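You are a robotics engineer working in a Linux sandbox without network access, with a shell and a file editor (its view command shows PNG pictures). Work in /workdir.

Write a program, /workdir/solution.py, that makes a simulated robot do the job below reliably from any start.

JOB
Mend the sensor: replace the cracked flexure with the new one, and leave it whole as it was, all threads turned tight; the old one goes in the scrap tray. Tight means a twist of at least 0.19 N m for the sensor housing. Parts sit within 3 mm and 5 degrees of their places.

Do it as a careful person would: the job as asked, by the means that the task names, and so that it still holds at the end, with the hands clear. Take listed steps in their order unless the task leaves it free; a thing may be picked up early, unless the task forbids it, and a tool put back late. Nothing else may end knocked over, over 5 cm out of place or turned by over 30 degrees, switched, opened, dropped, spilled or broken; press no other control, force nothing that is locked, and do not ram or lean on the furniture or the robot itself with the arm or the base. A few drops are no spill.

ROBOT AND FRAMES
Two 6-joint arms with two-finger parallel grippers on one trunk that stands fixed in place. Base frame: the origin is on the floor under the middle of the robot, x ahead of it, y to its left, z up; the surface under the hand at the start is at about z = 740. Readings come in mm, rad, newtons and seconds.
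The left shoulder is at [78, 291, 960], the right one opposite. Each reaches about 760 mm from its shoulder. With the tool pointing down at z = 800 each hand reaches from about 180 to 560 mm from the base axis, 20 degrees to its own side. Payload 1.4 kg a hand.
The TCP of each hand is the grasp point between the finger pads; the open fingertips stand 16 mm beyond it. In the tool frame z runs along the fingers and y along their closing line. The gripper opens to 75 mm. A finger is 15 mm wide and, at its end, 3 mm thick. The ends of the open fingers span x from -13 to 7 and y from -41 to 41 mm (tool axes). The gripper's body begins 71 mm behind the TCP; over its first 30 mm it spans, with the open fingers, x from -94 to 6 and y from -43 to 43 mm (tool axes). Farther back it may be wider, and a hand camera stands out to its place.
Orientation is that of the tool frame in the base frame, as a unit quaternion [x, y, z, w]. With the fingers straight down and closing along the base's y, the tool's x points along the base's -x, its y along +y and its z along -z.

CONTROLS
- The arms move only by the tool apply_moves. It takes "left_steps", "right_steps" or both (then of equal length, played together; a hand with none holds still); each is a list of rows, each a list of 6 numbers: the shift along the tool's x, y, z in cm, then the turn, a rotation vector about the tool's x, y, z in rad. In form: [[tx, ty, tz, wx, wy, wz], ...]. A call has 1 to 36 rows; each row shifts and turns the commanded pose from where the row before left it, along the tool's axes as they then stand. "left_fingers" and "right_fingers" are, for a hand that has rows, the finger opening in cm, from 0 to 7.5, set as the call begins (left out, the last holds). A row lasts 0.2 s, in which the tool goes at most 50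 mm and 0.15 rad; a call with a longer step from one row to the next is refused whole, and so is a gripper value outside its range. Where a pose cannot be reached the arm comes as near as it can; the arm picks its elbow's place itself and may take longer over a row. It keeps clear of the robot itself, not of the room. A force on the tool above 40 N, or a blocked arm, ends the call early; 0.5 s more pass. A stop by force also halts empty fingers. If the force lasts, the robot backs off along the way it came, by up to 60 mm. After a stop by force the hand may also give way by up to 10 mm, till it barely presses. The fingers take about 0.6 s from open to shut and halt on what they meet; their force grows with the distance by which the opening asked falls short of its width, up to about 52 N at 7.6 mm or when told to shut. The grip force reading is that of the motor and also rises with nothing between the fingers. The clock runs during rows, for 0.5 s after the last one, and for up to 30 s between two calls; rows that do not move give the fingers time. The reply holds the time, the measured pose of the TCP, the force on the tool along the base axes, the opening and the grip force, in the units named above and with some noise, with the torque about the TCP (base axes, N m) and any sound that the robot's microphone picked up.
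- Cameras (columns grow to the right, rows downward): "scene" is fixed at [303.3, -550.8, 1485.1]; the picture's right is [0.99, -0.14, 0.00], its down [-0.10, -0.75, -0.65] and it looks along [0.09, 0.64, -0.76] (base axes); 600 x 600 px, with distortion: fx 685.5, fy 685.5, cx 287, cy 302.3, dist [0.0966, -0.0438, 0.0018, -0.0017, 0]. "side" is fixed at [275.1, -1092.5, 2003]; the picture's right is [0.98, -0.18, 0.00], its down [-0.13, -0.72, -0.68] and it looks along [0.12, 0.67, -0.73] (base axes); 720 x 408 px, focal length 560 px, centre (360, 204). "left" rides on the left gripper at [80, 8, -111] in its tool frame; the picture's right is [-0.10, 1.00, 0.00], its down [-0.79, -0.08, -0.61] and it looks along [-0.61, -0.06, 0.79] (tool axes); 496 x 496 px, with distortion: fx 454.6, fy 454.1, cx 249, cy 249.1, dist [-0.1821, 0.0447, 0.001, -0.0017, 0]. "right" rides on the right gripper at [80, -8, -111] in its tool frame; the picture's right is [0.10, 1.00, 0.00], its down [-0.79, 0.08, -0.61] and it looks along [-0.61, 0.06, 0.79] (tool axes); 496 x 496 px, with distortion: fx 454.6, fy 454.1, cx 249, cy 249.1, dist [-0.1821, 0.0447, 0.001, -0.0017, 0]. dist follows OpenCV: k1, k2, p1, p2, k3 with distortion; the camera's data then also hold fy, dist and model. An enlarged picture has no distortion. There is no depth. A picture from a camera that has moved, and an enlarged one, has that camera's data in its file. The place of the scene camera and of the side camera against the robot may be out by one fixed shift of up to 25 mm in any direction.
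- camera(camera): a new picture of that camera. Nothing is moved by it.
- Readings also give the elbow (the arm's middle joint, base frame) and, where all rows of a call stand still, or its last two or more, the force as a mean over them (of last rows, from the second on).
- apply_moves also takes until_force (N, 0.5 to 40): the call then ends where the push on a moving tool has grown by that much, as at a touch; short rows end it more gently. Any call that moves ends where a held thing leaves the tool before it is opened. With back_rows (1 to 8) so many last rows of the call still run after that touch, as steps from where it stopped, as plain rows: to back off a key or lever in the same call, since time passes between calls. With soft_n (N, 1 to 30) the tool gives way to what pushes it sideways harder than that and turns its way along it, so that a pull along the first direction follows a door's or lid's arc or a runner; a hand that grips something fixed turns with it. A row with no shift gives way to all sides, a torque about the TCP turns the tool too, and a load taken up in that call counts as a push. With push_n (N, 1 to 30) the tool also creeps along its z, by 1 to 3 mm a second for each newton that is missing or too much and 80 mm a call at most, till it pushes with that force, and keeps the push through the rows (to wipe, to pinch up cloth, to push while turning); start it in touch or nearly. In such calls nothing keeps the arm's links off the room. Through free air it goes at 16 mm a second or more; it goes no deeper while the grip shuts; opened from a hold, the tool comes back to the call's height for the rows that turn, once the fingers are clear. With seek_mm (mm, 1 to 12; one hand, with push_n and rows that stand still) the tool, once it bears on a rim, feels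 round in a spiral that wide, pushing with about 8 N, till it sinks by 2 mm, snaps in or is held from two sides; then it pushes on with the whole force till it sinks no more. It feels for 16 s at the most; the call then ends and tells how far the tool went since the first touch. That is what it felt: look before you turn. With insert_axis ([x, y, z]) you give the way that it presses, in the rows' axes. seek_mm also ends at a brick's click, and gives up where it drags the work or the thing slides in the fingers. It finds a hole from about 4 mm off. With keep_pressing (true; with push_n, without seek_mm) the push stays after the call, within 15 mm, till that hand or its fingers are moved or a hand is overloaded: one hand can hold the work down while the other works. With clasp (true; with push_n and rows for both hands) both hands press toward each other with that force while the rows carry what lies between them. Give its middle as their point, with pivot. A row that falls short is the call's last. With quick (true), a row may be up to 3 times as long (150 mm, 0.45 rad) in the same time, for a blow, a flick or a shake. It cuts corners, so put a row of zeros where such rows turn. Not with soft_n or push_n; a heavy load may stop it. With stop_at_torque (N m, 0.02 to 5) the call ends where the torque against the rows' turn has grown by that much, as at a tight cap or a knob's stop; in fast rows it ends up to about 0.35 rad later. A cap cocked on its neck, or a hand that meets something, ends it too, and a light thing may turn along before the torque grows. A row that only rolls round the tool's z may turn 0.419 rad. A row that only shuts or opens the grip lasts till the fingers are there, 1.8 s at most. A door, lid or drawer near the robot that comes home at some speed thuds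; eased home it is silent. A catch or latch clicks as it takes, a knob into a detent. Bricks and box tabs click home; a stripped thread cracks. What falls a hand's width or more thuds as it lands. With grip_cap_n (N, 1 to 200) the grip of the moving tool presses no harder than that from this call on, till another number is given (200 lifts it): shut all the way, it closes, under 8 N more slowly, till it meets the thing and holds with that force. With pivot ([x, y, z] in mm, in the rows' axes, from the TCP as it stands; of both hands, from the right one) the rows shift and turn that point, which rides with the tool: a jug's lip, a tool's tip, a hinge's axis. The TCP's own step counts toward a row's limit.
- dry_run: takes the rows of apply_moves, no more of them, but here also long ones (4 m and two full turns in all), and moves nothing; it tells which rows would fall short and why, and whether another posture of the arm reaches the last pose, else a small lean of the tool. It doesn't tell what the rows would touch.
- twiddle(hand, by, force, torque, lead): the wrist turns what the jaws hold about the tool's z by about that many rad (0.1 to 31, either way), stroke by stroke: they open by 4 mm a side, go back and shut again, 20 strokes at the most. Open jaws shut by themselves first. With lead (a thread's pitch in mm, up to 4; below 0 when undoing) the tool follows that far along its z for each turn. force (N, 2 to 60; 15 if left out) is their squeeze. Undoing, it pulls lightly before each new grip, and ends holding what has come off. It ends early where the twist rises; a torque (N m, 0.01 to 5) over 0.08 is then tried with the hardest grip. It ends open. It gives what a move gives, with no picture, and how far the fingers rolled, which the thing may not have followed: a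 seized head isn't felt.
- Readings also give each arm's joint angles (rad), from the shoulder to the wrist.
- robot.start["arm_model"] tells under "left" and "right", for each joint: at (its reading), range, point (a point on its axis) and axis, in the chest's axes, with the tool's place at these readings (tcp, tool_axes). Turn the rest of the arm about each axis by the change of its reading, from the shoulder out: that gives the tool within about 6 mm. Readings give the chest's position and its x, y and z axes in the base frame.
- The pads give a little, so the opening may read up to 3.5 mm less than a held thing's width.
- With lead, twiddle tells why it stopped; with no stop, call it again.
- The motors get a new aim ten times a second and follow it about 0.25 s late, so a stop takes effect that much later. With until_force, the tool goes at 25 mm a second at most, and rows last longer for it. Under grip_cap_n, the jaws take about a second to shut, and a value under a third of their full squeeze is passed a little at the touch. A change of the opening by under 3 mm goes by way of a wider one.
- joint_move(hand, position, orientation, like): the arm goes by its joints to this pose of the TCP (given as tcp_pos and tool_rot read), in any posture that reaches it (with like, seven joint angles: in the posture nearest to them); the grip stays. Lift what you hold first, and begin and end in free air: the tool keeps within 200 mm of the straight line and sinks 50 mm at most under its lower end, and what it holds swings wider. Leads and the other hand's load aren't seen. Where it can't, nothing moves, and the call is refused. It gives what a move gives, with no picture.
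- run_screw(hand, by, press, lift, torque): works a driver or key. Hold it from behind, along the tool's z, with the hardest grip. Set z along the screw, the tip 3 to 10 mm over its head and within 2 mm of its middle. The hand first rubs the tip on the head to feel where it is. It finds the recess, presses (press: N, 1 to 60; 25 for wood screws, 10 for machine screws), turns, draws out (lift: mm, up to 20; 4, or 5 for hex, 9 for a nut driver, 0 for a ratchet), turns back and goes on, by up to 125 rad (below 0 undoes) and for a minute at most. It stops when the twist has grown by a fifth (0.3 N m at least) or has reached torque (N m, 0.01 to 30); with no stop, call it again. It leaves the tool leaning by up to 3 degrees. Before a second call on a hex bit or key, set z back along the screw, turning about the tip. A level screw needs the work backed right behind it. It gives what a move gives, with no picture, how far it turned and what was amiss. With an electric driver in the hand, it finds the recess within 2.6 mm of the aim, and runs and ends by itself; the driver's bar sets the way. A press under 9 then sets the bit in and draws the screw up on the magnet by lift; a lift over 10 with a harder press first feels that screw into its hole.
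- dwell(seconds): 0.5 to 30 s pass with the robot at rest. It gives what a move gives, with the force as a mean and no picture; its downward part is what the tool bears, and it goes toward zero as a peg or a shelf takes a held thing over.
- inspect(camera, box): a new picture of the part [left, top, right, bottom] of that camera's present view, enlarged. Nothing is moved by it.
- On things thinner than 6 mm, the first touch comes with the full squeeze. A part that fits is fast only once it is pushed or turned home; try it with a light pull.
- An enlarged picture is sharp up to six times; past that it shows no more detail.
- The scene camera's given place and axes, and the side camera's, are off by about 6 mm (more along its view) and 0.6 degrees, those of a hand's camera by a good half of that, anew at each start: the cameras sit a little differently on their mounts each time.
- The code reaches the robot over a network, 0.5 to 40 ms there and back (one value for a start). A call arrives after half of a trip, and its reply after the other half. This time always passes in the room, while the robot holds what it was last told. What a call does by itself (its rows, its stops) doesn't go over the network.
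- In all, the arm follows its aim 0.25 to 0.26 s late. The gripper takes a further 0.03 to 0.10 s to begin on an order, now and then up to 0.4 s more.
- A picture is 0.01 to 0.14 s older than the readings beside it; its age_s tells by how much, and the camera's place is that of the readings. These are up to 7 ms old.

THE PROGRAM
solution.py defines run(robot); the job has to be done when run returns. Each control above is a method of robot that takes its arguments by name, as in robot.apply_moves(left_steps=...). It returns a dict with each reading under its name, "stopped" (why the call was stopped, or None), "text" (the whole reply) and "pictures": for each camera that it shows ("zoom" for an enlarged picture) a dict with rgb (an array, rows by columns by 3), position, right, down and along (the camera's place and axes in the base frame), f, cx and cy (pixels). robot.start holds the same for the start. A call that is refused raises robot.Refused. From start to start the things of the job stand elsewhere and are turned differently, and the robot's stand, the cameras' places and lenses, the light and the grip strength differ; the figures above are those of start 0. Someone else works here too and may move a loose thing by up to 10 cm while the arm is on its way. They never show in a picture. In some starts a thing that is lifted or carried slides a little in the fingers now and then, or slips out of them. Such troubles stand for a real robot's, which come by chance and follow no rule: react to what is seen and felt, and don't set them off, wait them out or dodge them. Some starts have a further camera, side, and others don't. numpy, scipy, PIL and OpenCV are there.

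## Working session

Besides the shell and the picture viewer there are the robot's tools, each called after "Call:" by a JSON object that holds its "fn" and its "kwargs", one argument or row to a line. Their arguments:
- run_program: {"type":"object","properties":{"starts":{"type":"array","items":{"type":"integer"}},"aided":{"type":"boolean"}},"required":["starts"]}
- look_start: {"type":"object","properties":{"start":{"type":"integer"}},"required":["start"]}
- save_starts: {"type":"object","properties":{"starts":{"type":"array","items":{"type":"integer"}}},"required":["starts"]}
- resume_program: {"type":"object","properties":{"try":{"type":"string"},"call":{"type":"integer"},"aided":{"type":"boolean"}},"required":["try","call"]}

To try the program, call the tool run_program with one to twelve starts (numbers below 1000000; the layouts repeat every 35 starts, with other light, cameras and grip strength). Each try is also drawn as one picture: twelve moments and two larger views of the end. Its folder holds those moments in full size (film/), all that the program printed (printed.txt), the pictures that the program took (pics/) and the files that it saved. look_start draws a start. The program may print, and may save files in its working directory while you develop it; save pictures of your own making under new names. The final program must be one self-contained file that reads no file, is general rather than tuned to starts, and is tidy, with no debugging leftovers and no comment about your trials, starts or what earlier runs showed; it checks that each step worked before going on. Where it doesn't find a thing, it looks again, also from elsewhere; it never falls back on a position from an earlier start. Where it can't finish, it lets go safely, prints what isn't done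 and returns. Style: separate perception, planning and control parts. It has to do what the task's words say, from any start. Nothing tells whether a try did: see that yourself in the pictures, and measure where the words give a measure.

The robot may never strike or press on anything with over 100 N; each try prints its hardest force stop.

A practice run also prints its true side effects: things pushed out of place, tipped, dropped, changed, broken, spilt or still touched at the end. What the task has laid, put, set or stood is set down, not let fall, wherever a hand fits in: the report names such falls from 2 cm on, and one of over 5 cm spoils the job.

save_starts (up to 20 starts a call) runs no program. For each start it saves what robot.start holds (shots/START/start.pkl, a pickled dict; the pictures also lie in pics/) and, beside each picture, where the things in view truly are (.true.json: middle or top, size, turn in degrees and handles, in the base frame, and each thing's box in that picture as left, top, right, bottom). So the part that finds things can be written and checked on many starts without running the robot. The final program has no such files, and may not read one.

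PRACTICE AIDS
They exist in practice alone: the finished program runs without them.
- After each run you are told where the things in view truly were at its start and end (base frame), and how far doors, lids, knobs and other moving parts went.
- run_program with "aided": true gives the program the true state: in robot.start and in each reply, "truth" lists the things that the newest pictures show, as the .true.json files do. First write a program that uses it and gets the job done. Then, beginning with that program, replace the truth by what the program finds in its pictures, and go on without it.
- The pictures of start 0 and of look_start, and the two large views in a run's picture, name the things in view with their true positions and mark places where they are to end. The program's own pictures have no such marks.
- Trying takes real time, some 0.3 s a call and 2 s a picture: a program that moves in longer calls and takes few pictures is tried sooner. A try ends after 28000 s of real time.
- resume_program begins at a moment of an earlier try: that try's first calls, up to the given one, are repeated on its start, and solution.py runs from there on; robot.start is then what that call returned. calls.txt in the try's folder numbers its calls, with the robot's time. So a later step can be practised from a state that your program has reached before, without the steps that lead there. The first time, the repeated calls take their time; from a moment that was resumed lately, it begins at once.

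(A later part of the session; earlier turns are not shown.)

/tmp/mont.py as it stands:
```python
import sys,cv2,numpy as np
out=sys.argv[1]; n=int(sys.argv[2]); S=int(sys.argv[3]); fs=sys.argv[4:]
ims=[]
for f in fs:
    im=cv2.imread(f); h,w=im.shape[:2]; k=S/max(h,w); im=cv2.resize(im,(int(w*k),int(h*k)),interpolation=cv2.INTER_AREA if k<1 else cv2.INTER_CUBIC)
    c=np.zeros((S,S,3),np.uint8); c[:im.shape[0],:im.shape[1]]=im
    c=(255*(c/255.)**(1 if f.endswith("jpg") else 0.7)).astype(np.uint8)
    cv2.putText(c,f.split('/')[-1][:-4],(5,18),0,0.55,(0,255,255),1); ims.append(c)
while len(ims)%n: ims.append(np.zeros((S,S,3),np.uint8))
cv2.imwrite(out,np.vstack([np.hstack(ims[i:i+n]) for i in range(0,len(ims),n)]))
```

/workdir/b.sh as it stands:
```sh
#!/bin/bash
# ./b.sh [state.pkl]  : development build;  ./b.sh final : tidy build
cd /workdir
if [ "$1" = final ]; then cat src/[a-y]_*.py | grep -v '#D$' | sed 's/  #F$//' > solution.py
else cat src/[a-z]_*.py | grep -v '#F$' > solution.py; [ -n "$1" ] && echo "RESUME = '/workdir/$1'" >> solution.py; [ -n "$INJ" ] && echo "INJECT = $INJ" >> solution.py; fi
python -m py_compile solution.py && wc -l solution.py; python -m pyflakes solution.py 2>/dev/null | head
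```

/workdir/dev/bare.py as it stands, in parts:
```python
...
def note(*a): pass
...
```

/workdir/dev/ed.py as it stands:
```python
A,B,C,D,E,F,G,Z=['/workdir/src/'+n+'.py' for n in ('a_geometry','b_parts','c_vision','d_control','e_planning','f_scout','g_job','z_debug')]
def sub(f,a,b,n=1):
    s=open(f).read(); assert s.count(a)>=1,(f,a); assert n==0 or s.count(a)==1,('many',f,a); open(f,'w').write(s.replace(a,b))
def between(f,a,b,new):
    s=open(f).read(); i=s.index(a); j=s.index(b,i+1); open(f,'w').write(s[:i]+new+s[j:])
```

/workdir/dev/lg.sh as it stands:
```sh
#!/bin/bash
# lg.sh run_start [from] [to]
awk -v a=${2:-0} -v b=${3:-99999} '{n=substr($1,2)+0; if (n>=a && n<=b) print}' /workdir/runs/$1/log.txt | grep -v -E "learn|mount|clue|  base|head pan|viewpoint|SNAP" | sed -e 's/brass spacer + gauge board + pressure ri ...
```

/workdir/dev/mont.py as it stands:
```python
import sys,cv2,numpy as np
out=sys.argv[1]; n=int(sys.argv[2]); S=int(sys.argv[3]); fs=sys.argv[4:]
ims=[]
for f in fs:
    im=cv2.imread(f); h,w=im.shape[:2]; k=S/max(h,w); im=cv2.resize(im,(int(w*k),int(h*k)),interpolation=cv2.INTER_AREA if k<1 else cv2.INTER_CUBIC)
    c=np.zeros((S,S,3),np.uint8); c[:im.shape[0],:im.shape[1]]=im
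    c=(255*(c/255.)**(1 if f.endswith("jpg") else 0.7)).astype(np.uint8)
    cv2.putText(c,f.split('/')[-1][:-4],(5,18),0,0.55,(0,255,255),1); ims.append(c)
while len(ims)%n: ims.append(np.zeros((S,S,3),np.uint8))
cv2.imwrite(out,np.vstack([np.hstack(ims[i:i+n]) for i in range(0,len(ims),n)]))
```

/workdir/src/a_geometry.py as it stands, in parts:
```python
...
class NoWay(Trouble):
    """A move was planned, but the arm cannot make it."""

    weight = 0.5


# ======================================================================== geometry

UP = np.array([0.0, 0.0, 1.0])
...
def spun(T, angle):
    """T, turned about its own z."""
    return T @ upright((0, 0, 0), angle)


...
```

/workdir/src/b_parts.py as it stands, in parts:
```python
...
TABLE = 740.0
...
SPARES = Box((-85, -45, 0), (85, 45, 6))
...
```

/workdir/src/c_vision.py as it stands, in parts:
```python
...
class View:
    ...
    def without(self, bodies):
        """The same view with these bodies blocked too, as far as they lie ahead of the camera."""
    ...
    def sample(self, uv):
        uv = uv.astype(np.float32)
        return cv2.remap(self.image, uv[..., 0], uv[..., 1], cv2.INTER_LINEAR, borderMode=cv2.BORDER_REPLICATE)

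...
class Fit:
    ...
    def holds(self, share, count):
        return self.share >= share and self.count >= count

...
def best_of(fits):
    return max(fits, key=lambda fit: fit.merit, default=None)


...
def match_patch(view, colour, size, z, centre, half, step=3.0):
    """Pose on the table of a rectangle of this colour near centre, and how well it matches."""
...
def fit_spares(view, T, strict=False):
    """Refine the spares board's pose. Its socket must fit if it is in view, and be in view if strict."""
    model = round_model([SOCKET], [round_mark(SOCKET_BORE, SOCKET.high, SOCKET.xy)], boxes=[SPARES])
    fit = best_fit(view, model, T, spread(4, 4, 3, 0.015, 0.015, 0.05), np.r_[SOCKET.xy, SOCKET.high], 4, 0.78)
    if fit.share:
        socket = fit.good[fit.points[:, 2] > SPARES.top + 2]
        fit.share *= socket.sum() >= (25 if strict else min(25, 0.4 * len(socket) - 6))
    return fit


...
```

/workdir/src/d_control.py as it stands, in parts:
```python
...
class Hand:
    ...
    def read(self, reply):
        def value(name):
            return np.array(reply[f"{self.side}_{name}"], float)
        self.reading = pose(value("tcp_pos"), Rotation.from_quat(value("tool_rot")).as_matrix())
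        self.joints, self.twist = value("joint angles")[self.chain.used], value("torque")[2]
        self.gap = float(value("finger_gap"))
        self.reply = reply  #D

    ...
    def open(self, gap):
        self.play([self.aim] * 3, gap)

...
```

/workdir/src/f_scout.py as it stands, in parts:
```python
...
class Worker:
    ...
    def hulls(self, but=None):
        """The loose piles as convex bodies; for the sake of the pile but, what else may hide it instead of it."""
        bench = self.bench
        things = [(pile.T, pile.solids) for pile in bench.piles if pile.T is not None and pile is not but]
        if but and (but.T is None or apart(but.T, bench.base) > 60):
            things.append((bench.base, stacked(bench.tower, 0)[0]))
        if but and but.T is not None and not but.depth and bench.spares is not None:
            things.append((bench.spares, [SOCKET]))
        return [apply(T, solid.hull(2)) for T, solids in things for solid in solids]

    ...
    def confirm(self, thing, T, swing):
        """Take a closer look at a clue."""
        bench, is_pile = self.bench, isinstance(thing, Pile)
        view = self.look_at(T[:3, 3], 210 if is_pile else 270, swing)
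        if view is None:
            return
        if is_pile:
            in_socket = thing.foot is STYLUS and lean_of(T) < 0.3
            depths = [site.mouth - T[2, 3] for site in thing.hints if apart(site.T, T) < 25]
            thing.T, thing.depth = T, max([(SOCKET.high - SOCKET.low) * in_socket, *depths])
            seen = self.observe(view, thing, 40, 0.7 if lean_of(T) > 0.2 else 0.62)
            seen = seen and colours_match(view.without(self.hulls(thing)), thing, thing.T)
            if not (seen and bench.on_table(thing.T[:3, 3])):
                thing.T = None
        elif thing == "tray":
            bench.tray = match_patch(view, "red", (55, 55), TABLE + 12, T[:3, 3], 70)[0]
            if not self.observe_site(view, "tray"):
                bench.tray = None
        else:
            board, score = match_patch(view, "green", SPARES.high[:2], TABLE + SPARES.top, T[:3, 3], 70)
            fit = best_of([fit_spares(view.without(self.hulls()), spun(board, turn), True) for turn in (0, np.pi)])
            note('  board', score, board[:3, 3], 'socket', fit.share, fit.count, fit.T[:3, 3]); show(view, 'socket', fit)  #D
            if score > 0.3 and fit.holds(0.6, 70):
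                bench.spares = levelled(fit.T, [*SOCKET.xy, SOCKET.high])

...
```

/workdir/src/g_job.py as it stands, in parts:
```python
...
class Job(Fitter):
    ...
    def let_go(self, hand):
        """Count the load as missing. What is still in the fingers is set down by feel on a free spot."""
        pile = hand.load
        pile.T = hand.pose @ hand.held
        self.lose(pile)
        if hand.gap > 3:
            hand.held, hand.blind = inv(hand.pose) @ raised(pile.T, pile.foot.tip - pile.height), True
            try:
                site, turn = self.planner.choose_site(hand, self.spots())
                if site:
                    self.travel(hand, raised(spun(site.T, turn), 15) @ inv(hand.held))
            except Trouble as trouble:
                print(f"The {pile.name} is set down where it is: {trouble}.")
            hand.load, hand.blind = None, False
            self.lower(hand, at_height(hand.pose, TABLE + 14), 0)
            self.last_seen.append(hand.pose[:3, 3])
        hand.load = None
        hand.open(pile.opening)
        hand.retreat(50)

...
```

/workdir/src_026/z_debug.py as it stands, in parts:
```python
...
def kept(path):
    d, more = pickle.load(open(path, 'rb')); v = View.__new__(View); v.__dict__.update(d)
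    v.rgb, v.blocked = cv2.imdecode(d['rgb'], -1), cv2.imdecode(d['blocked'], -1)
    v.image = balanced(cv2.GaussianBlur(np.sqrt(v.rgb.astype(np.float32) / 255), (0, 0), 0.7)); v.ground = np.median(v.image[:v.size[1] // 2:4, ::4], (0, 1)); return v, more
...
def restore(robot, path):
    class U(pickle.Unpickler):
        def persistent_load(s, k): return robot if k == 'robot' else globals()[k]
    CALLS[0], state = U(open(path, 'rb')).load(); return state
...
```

```bash
cd /workdir; dev/lg.sh 034_start68 165 230; echo ------; dev/lg.sh 034_start27 0 130 | head -70
```

```text
[166] hold NEW 0.92 206 [-0.14 0.01 0.1 -0.17 -0.53 -0.41]
[169] over site TRUTH [374.0, 39.0, 826.0] yaw 89.0 tilt 1 mine [375.6 39.5 825.5] yaw 2 lean 0.2 [-0.6 -0.34 -0.54 0.17 0.11 -0.12]
[170] lowered 0.04 [-0.02 -1.06 0.04 -0.49 -0.12 -0.17]
[173] observe NEW 0.84 206 [ 1.03 1.64 -0.58 0.74 -0.56 -0.76] TRUTH [375.0, 40.0, 778.0] yaw 89.0 tilt 0 mine [377.2 40.1 777.5] yaw 1 lean 0.7
[173] seated NEW [ 1.05 0.39 -0.53 0.25 -0.68 -0.93]
[173] === STEP ['NEW'] [('stylus', ([ 383.6, -127.9, 749.3])), ('housing', ([249. , 64. , 739.1])), ('STACK', ([455.3, 160.6, 738.9])), ('OLD', ([324.4, 220.4, 744. ]))] [None, None]
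[173] grasp STACK 0.16 left 11.46
[176] observe STACK 0.76 230 [ 0.63 1.25 1.04 1.67 -2.04 0.27] TRUTH [458.0, 158.0, 745.0] yaw -72.0 tilt 0 mine [455.8 161.8 745. ] yaw 19 lean 1.3
[178] observe STACK 0.75 215 [-0.31 -0.88 -0.61 0. 0.22 0.69] TRUTH [458.0, 158.0, 745.0] yaw -72.0 tilt 0 mine [455.6 160.9 744.4] yaw 20 lean 1.1
[180] observe STACK 0.85 228 [-0.29 -0.02 0.93 -0.72 0.39 0.21] TRUTH [458.0, 158.0, 745.0] yaw -72.0 tilt 0 mine [455.3 161. 745.3] yaw 20 lean 0.4
[182] at grasp [ 0.35 -0.44 0.74 0.38 -0.34 -0.05]
[185] hold STACK 0.86 157 [-0.1 0.08 -0.44 -0.04 -0.16 -0.27]
[185] === STEP ['NEW'] [('stylus', ([ 383.6, -127.9, 749.3])), ('housing', ([249. , 64. , 739.1])), ('OLD', ([324.4, 220.4, 744. ]))] ['STACK', None]
[185] site STACK 0.10 ('base', ([376.22, 39.76, 784. ]), (0.0))
[188] hold STACK 0.88 161 [ 0.39 0.05 -0.63 -0.59 0.42 -0.14]
[190] hold STACK 0.83 153 [ 0.18 0.12 -0.22 -0.08 0.1 -0.14]
[193] over site TRUTH [375.0, 39.0, 821.0] yaw -91.0 tilt 1 mine [375.8 39.8 823.1] yaw 2 lean 0.2 [-0.35 0.02 -1.93 0.13 0.13 0.21]
[194] lowered 2.26 [-0.73 0.8 2.26 -0.01 0.37 0.17]
[197] observe STACK 0.90 240 [ 0.26 -0.47 -0.54 -0.26 1.14 -1.98] TRUTH [375.0, 40.0, 789.0] yaw -91.0 tilt 0 mine [375.8 40.1 790.7] yaw 0 lean 1.5
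[197] seated STACK [-0.6 0.33 1.71 -0.26 1.51 -1.81]
[197] === STEP ['NEW', 'S', 'G', 'C'] [('stylus', ([ 383.6, -127.9, 749.3])), ('housing', ([249. , 64. , 739.1])), ('OLD', ([324.4, 220.4, 744. ]))] [None, None]
[197] grasp housing 0.86 left 11.46
[200] observe housing 0.01 1 [ 1.75 0.32 0.04 0.68 -1.31 -0.03] TRUTH [218.0, 163.0, 769.0] yaw 9.0 tilt 0 mine [250.2 63.7 768.2] yaw -20 lean 1.6
[200] !!! TROUBLE the housing is not where it was
[200] === STEP ['NEW', 'S', 'G', 'C'] [('stylus', ([ 383.6, -127.9, 749.3])), ('OLD', ([324.4, 220.4, 744. ])), ('housing', None)] [None, None]
------
[0] find base left ((0.8849104859335039), 346, ([369.4 , -0.8 , 725.38]))
[0] find base right ((0.9305555555555556), 469, ([387.6 , -5.07, 740.57]))
[0] === STEP ['OLD', 'S', 'G', 'C', 'housing', 'stylus'] [('NEW', None)] [None, None]
[14] observe NEW 0.85 216 [-1.08 -0.39 2.44 0.09 -0.02 0.61] TRUTH [384.0, -185.0, 752.0] yaw -10.0 tilt 0 mine [ 375.2 -180. 752.4] yaw 77 lean 0.5
[17] site tray 1.00 140 [ 0.54 5.98 2.96 -0.77 0.44 2.71]
[20] board 0.87 [ 297.49 -156.74 740. ] socket 0.00 176 [ 299.22 -157.37 740.5 ]
[29] board 0.89 [ 299.47 -158.1 740. ] socket 0.00 176 [ 299.09 -157.57 740.62]
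[47] board 0.88 [ 296.97 -157.2 740. ] socket 0.00 175 [ 298.95 -157.62 740.83]
[59] board 0.84 [ 297.16 -158.86 740. ] socket 0.00 160 [ 300.23 -157.97 740.09]
[77] board 0.84 [ 298.09 -157.59 740. ] socket 0.00 158 [ 300.42 -157.43 739.91]
[89] board 0.89 [ 300.33 -157.21 740. ] socket 0.00 168 [ 298.11 -156.61 740.93]
[107] board 0.90 [ 300.77 -157.74 740. ] socket 0.00 170 [ 298.45 -156.65 740.84]
[110] !!! TROUBLE not found: spares
[110] === STEP ['OLD', 'S', 'G', 'C', 'housing', 'stylus'] [('NEW', ([ 375.3, -179.9, 746.4]))] [None, None]
[119] board 0.87 [ 298.23 -159.25 740. ] socket 0.00 175 [ 299.15 -157.62 740.49]
```

```bash
cd /workdir; ls runs/034_start27/dbg | grep socket; python dev/mont.py /tmp/m.png 3 600 $(ls runs/034_start27/dbg/*socket* | sed -n '1p;2p;4p;5p;8p;9p'); dev/lg.sh 034_start27 110 200 | head -20
```

```text
0020_019_socket.jpg
0029_023_socket.jpg
0047_030_socket.jpg
0059_035_socket.jpg
0077_042_socket.jpg
0089_047_socket.jpg
0107_054_socket.jpg
0119_059_socket.jpg
0137_066_socket.jpg
0149_071_socket.jpg
[110] !!! TROUBLE not found: spares
[110] === STEP ['OLD', 'S', 'G', 'C', 'housing', 'stylus'] [('NEW', ([ 375.3, -179.9, 746.4]))] [None, None]
[119] board 0.87 [ 298.23 -159.25 740. ] socket 0.00 175 [ 299.15 -157.62 740.49]
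[137] board 0.88 [ 296.19 -156.63 740. ] socket 0.00 174 [ 299.29 -157.31 740.3 ]
[149] board 0.86 [ 298.52 -159.39 740. ] socket 0.85 192 [ 299.44 -159.94 741.06]
[149] === STEP ['OLD', 'S', 'G', 'C', 'housing', 'stylus'] [('NEW', ([ 375.3, -179.9, 746.4]))] [None, None]
[149] hems in 0.75 1.35
[149] grasp stylus 0.85 right 11.46
[157] at grasp [ 0.54 -0.67 -0.12 -0. -0.11 0.13]
[160] hold stylus 0.91 103 [-0.17 0.52 -0.58 -0.45 -0.43 0.11]
[160] === STEP ['OLD', 'S', 'G', 'C', 'housing'] [('NEW', ([ 375.3, -179.9, 746.4]))] [None, 'stylus']
[160] site stylus 0.00 ('spares', ([ 340.1 , -178.99, 747.18]), (0.3490658503988659))
[163] hold stylus 0.95 107 [ 0.31 -0.19 -0.77 0.14 -0.16 -0.04]
[163] site spares 0.96 105 [-0.03 2.82 -0.25 -0.3 0.06 -0.03]
[165] hold stylus 0.89 101 [-0.04 -0.01 -0.41 -0.02 -0.34 0.01]
[165] site spares 0.99 106 [-0.66 0.47 -0.02 -0.69 0.23 0.1 ]
[168] over site TRUTH [349.0, -183.0, 827.0] yaw -91.0 tilt 1 mine [ 339.6 -174.8 828.3] yaw -5 lean 0.1 [-0. 0.24 1.46 -0.08 0.03 0.16]
[169] lowered -0.56 [ 0.61 -0.82 -0.56 -0.09 -0.21 -0.07]
[172] observe stylus 1.00 26 [-2.73 0.99 2.78 -0.01 -0.25 -0.01] TRUTH [349.0, -183.0, 791.0] yaw -91.0 tilt 0 mine [ 337.4 -174.9 795. ] yaw -5 lean 0.5
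[175] observe stylus 0.95 62 [-0.64 0.23 1.47 0.77 -0.86 0.34] TRUTH [349.0, -183.0, 791.0] yaw -91.0 tilt 0 mine [ 339. -176.3 793.7] yaw -5 lean 1.3
```

View /tmp/m.png

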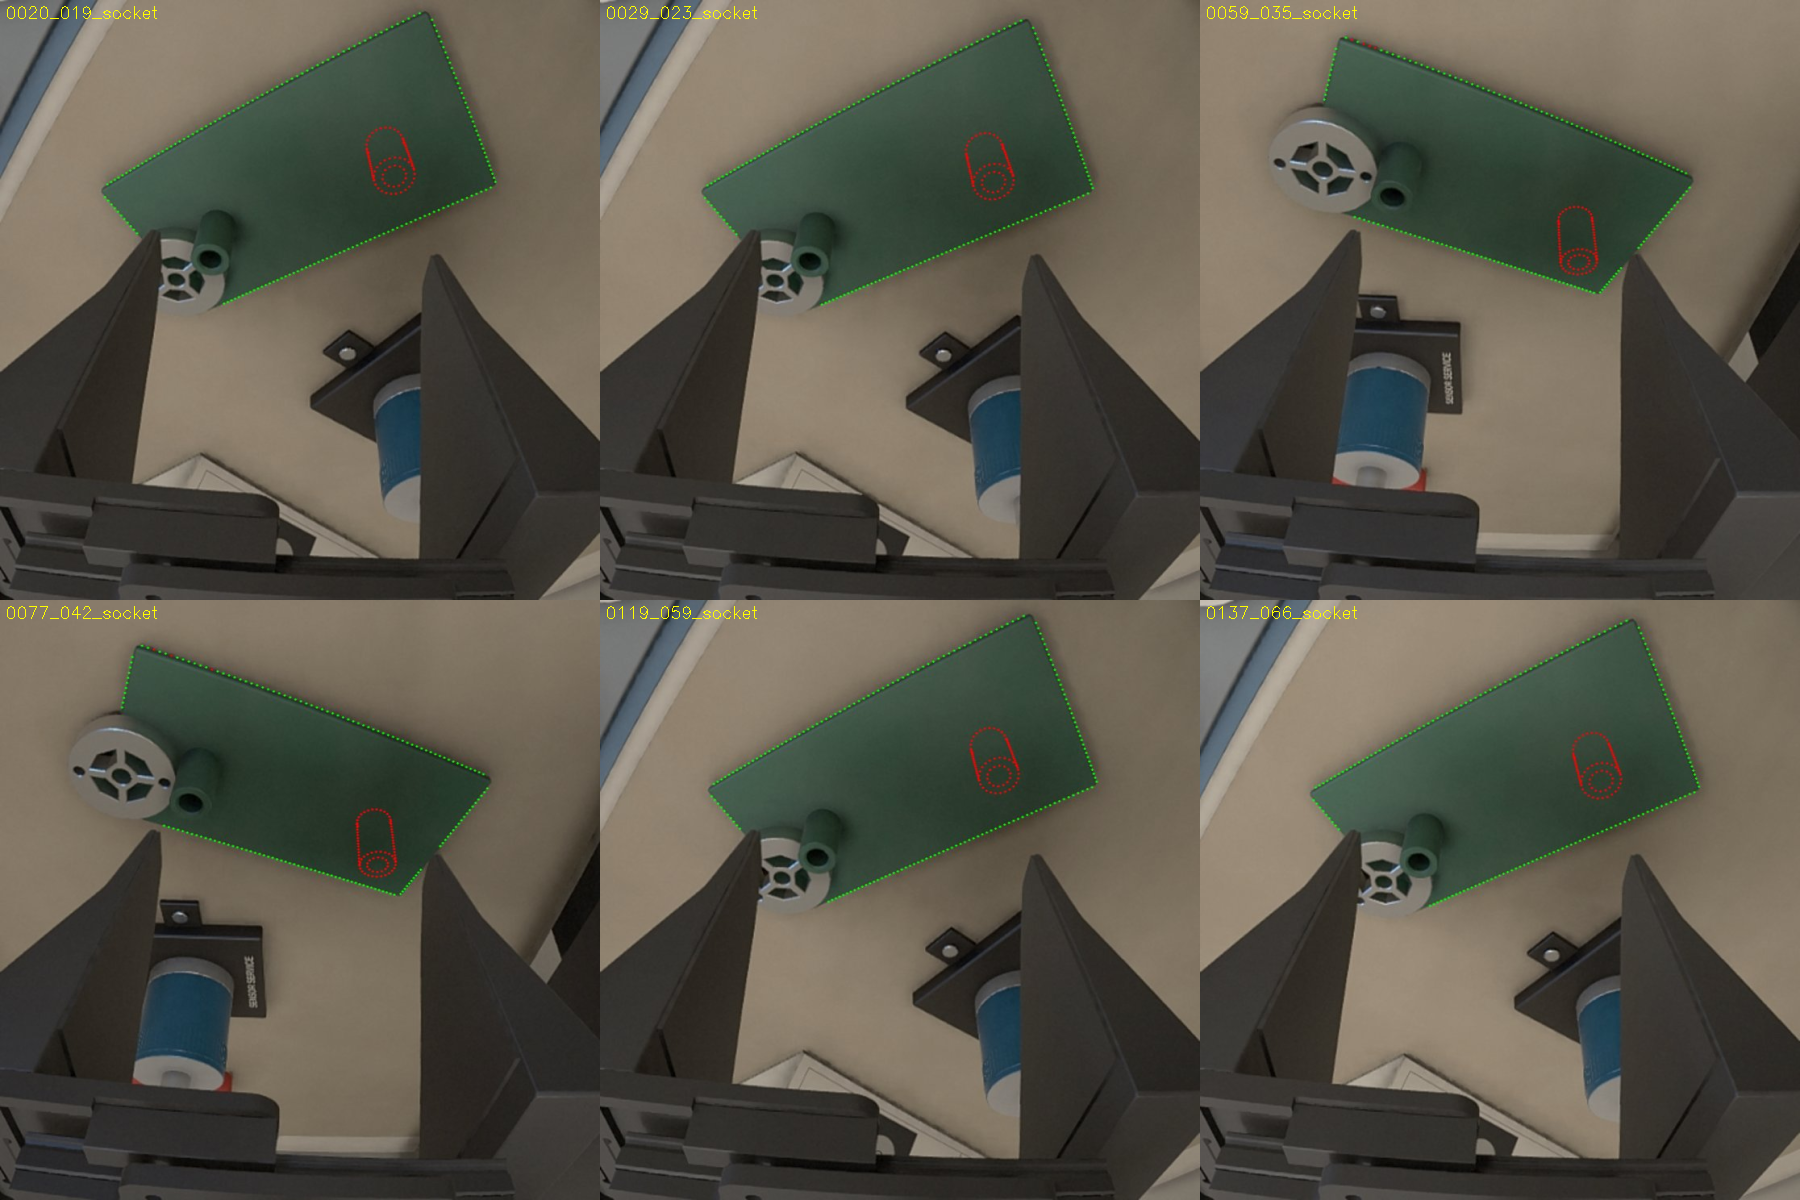

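```bash
cd /workdir; cat dev/lib.py; cat > /tmp/t.py <<'EOF'
exec(open('/workdir/dev/lib.py').read())
job=restore(None,'runs/034_start27/states/110.pkl'); b=job.bench
for n in (20,29,47,59,77,89,107):
    v,m=kept(f'runs/034_start27/views/{n:04d}_sight.pkl')
    board,score=match_patch(v,"green",SPARES.high[:2],TABLE+SPARES.top,np.array([299,-158,740.]),70)
    for name,view in (('blocked',v.without(job.hulls())),('plain',v)):
        out=[]
        for turn in (0,np.pi):
            f=fit_spares(view,spun(board,turn),True); s=f.good[f.points[:,2]>SPARES.top+2]; out.append((round(f.share,2),f.count,int(s.sum()),len(s)))
        print(n,name,out)
EOF
python /tmp/t.py
```

```text
import glob,sys,time,json
for _f in sorted(glob.glob('/workdir/src/*.py')): exec(compile(''.join(l if not l.rstrip().endswith('#F') else '\n' for l in open(_f)),_f,'exec'))
def draw(view,fits,k=1.5):
    im=cv2.resize((255*(view.rgb[:,:,::-1]/255.)**0.7).astype(np.uint8),None,fx=k,fy=k,interpolation=cv2.INTER_CUBIC)
    for f in fits:
        if f is None or not hasattr(f,'points'): continue
        for (u,v),g in zip(view.project(apply(f.T,f.points)),f.good):
            cv2.circle(im,(int(((u+.5)*k-.5)*16),int(((v+.5)*k-.5)*16)),13,(0,255,0) if g else (0,0,255),-1,cv2.LINE_AA,4)
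    return im
def sheet(ims,n,S,out='/tmp/m.png'):
    ims=[cv2.resize(i,(S,S),interpolation=cv2.INTER_AREA) for i in ims]
    while len(ims)%n: ims.append(np.zeros((S,S,3),np.uint8))
    cv2.imwrite(out,np.vstack([np.hstack(ims[i:i+n]) for i in range(0,len(ims),n)]))
20 blocked [(np.float64(0.0), 176, 0, 67), (np.float64(0.0), 189, 4, 18)]
20 plain [(np.float64(0.0), 183, 0, 67), (np.float64(0.81), 225, 30, 67)]
29 blocked [(np.float64(0.0), 176, 0, 67), (np.float64(0.0), 199, 12, 20)]
29 plain [(np.float64(0.0), 183, 0, 67), (np.float64(0.83), 230, 36, 67)]
47 blocked [(np.float64(0.0), 174, 0, 67), (np.float64(0.0), 195, 12, 19)]
47 plain [(np.float64(0.0), 184, 0, 67), (np.float64(0.83), 231, 37, 67)]
59 blocked [(np.float64(0.0), 160, 0, 67), (np.float64(0.0), 178, 17, 46)]
59 plain [(np.float64(0.0), 166, 0, 67), (np.float64(0.71), 200, 31, 67)]
77 blocked [(np.float64(0.0), 159, 0, 67), (np.float64(0.83), 186, 35, 48)]
77 plain [(np.float64(0.0), 166, 0, 67), (np.float64(0.73), 202, 41, 67)]
89 blocked [(np.float64(0.0), 167, 0, 67), (np.float64(0.0), 183, 6, 6)]
89 plain [(np.float64(0.0), 176, 0, 67), (np.float64(0.87), 233, 54, 67)]
107 blocked [(np.float64(0.0), 170, 0, 67), (np.float64(0.0), 189, 5, 5)]
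107 plain [(np.float64(0.0), 180, 0, 67), (np.float64(0.9), 244, 56, 67)]
```

```bash
cd /workdir; cat > /tmp/e.py <<'EOF'
exec(open('/workdir/dev/ed.py').read())
sub(C,'''        uv = uv.astype(np.float32)
        return cv2.remap(self.image, uv[..., 0], uv[..., 1], cv2.INTER_LINEAR, borderMode=cv2.BORDER_REPLICATE)''',
'''        u, v = np.moveaxis(uv, -1, 0).astype(np.float32)
        if not u.size:
            return np.zeros((*u.shape, 3), np.float32)
        return cv2.remap(self.image, u, v, cv2.INTER_LINEAR, borderMode=cv2.BORDER_REPLICATE)''')
sub(C,'''(25 if strict else min(25, 0.4 * len(socket) - 6))''','''(20 if strict else min(20, 0.4 * len(socket) - 6))''')
sub(F,'''        bench = self.bench
        fit = (fit_tray if kind == "tray" else fit_spares)(view.without(self.hulls()), getattr(bench, kind))
''','''        bench, refine = self.bench, fit_tray if kind == "tray" else fit_spares
        fit = refine(view.without(self.hulls()), getattr(bench, kind))
        if kind == "spares":  # a part that lies close may be behind the socket rather than before it
            fit = max(fit, refine(view, bench.spares), key=lambda fit: fit.holds(0.6, 35) * fit.merit)
''')
sub(F,'''            fit = best_of([fit_spares(view.without(self.hulls()), spun(board, turn), True) for turn in (0, np.pi)])
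''','''            fit = best_of(fit_spares(masked, spun(board, turn), True)
                          for masked in (view, view.without(self.hulls())) for turn in (0, np.pi))
''')
sub(A,'''    weight = 0.5
''','''    weight = 0.5


MISHAPS = (Trouble, ValueError, IndexError, cv2.error)  # the last three: a picture or a way that defies reckoning
''')
sub(G,'''            except Trouble as trouble:
                note('!!! TROUBLE', trouble)  #D
                troubles[str(trouble)] += trouble.weight
''','''            except MISHAPS as trouble:
                note('!!! TROUBLE', trouble, '' if isinstance(trouble, Trouble) else 'CRASH ' + __import__('traceback').format_exc())  #D
                troubles[str(trouble)] += getattr(trouble, "weight", 1.0)
''')
sub(G,'''            except Trouble as trouble:
                print(f"The {hand.side} hand stays''','''            except MISHAPS as trouble:
                print(f"The {hand.side} hand stays''')
sub(G,'''    except Trouble as trouble:
        print(f"Given up''','''    except MISHAPS as trouble:
        print(f"Given up''')
EOF
python /tmp/e.py; ./b.sh; dev/lg.sh 034_start34 0 140 | grep -v hold | head -50; echo; grep -n "TROUBLE" -B6 runs/034_start129/log.txt | cut -c1-220
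```

```text
2418 solution.py
[0] find base left ((0.9390519187358917), 416, ([422.26, -19.14, 736.25]))
[0] find base right ((0.934020618556701), 453, ([437.2 , -20.38, 733.67]))
[0] === STEP ['OLD', 'S', 'G', 'C', 'housing', 'stylus'] [('NEW', None)] [None, None]
[14] observe NEW 0.76 194 [-2.07 1.2 2.79 1.32 0.2 0.66] TRUTH [453.0, -187.0, 752.0] yaw 39.0 tilt 0 mine [ 449.4 -199.9 753. ] yaw -53 lean 0.6
[17] site tray 1.00 137 [ 6.31 7.06 0.43 0.46 -0.43 -0.77]
[20] board 0.84 [ 368.31 -210.45 740. ] socket 0.00 156 [ 369.92 -211.28 739.84]
[29] board 0.83 [ 369.42 -210.62 740. ] socket 0.00 152 [ 369.36 -211.91 740.34]
[47] board 0.85 [ 368.61 -211.91 740. ] socket 0.00 155 [ 369.48 -211.36 740.16]
[59] board 0.88 [ 367.46 -215.9 740. ] socket 0.00 176 [ 368.6 -213.18 740.84]
[68] board 0.89 [ 368.96 -212.7 740. ] socket 0.00 173 [ 368.84 -212.56 741.02]
[80] board 0.90 [ 368.15 -212.88 740. ] socket 0.00 175 [ 368.94 -212.1 740.66]
[92] board 0.83 [ 367.47 -211.84 740. ] socket 0.79 169 [ 368.46 -210.98 741.93]
[92] === STEP ['OLD', 'S', 'G', 'C', 'housing', 'stylus'] [('NEW', ([ 449.5, -199.9, 747. ]))] [None, None]
[92] hems in 0.15 1.45
[92] grasp stylus 0.85 right 11.46
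[100] at grasp [-0. 0.95 -0.08 0.38 -0.34 0.12]
[103] === STEP ['OLD', 'S', 'G', 'C', 'housing'] [('NEW', ([ 449.5, -199.9, 747. ]))] [None, 'stylus']
[103] site stylus 0.02 ('spares', ([ 413.07, -215.77, 748.1 ]), (0.0))
[106] site spares 0.87 105 [ 1.14 0.33 -1.45 -0.14 -0.21 -0.01]
[108] site spares 0.83 100 [-0.07 -0.48 -0.77 -0.26 -0.17 -0.13]
[111] over site TRUTH [418.0, -205.0, 825.0] yaw -93.0 tilt 1 mine [ 413.6 -216.1 825.3] yaw -5 lean 0.2 [-0.28 -0.38 -0.63 0.14 0.08 0.38]
[112] lowered 0.16 [ 1.42 0.42 0.16 0.12 -0.03 0.49]
[115] observe stylus 0.97 30 [-0.62 0.53 0.35 -0.38 -0.18 -0.01] TRUTH [419.0, -204.0, 791.0] yaw -93.0 tilt 0 mine [ 414.6 -214.5 792.5] yaw -5 lean 0.3
[118] observe stylus 1.00 46 [-0.07 1.2 0.12 0.07 -1.22 -0. ] TRUTH [419.0, -204.0, 791.0] yaw -93.0 tilt 0 mine [ 414.3 -214.1 792.2] yaw -5 lean 1.3
[118] === STEP ['OLD', 'S', 'G', 'C', 'housing'] [('NEW', ([ 449.5, -199.9, 747. ])), ('stylus', ([ 415.3, -214. , 746.5]))] [None, None]
[118] arc 133.67 right 0.20 -1.10 2.40
[132] at grasp [-0.69 0.16 -0.15 -0.23 0.03 -0.07]
[135] stroke 3.50 -0.03 TRUTH [425.0, -10.0, 794.0] yaw 110.0 tilt 0

204-[203 332s 613]   learn right [ 0.33 -0.81  0.61 -0.38  0.46 -0.35] surprise 13.98 noise [0.71 0.61 0.49 0.32 0.44 0.29]
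205-[203 332s 613]   observe brass spacer + gauge board + pressure ring 0.78 198 [ 1.06 -0.48  0.15  0.26 -1.06 -0.46] TRUTH [541.0, -202.0, 789.0] yaw -134.0 tilt 0 mine [ 522.8 -208.7  790.8] yaw -44 lean 0.5
206-[203 332s 613] seated brass spacer + gauge board + pressure ring [-0.96  0.76  1.82  0.24 -0.42 -0.32]
207-[203 332s 613] === STEP ['new flexure', 'brass spacer', 'gauge board', 'pressure ring'] [('stylus', ([ 410.9, -331.6,  746.9])), ('housing', ([479.7, -45.6, 741.2])), ('cracked flexure', ([634.7, -75.8, 746.9]))] [No
208-[203 332s 614] grasp housing 1.00 right 20.05
209-[206 335s 618]   observe housing 0.82 149 [42.44 44.2   0.99 -0.04 -0.    2.38] TRUTH [543.0, 4.0, 769.0] yaw -120.0 tilt 0 mine [522.   -1.7 771.3] yaw 2 lean 0.7
210:[206 335s 618] !!! TROUBLE the housing lies otherwise than was thought
```

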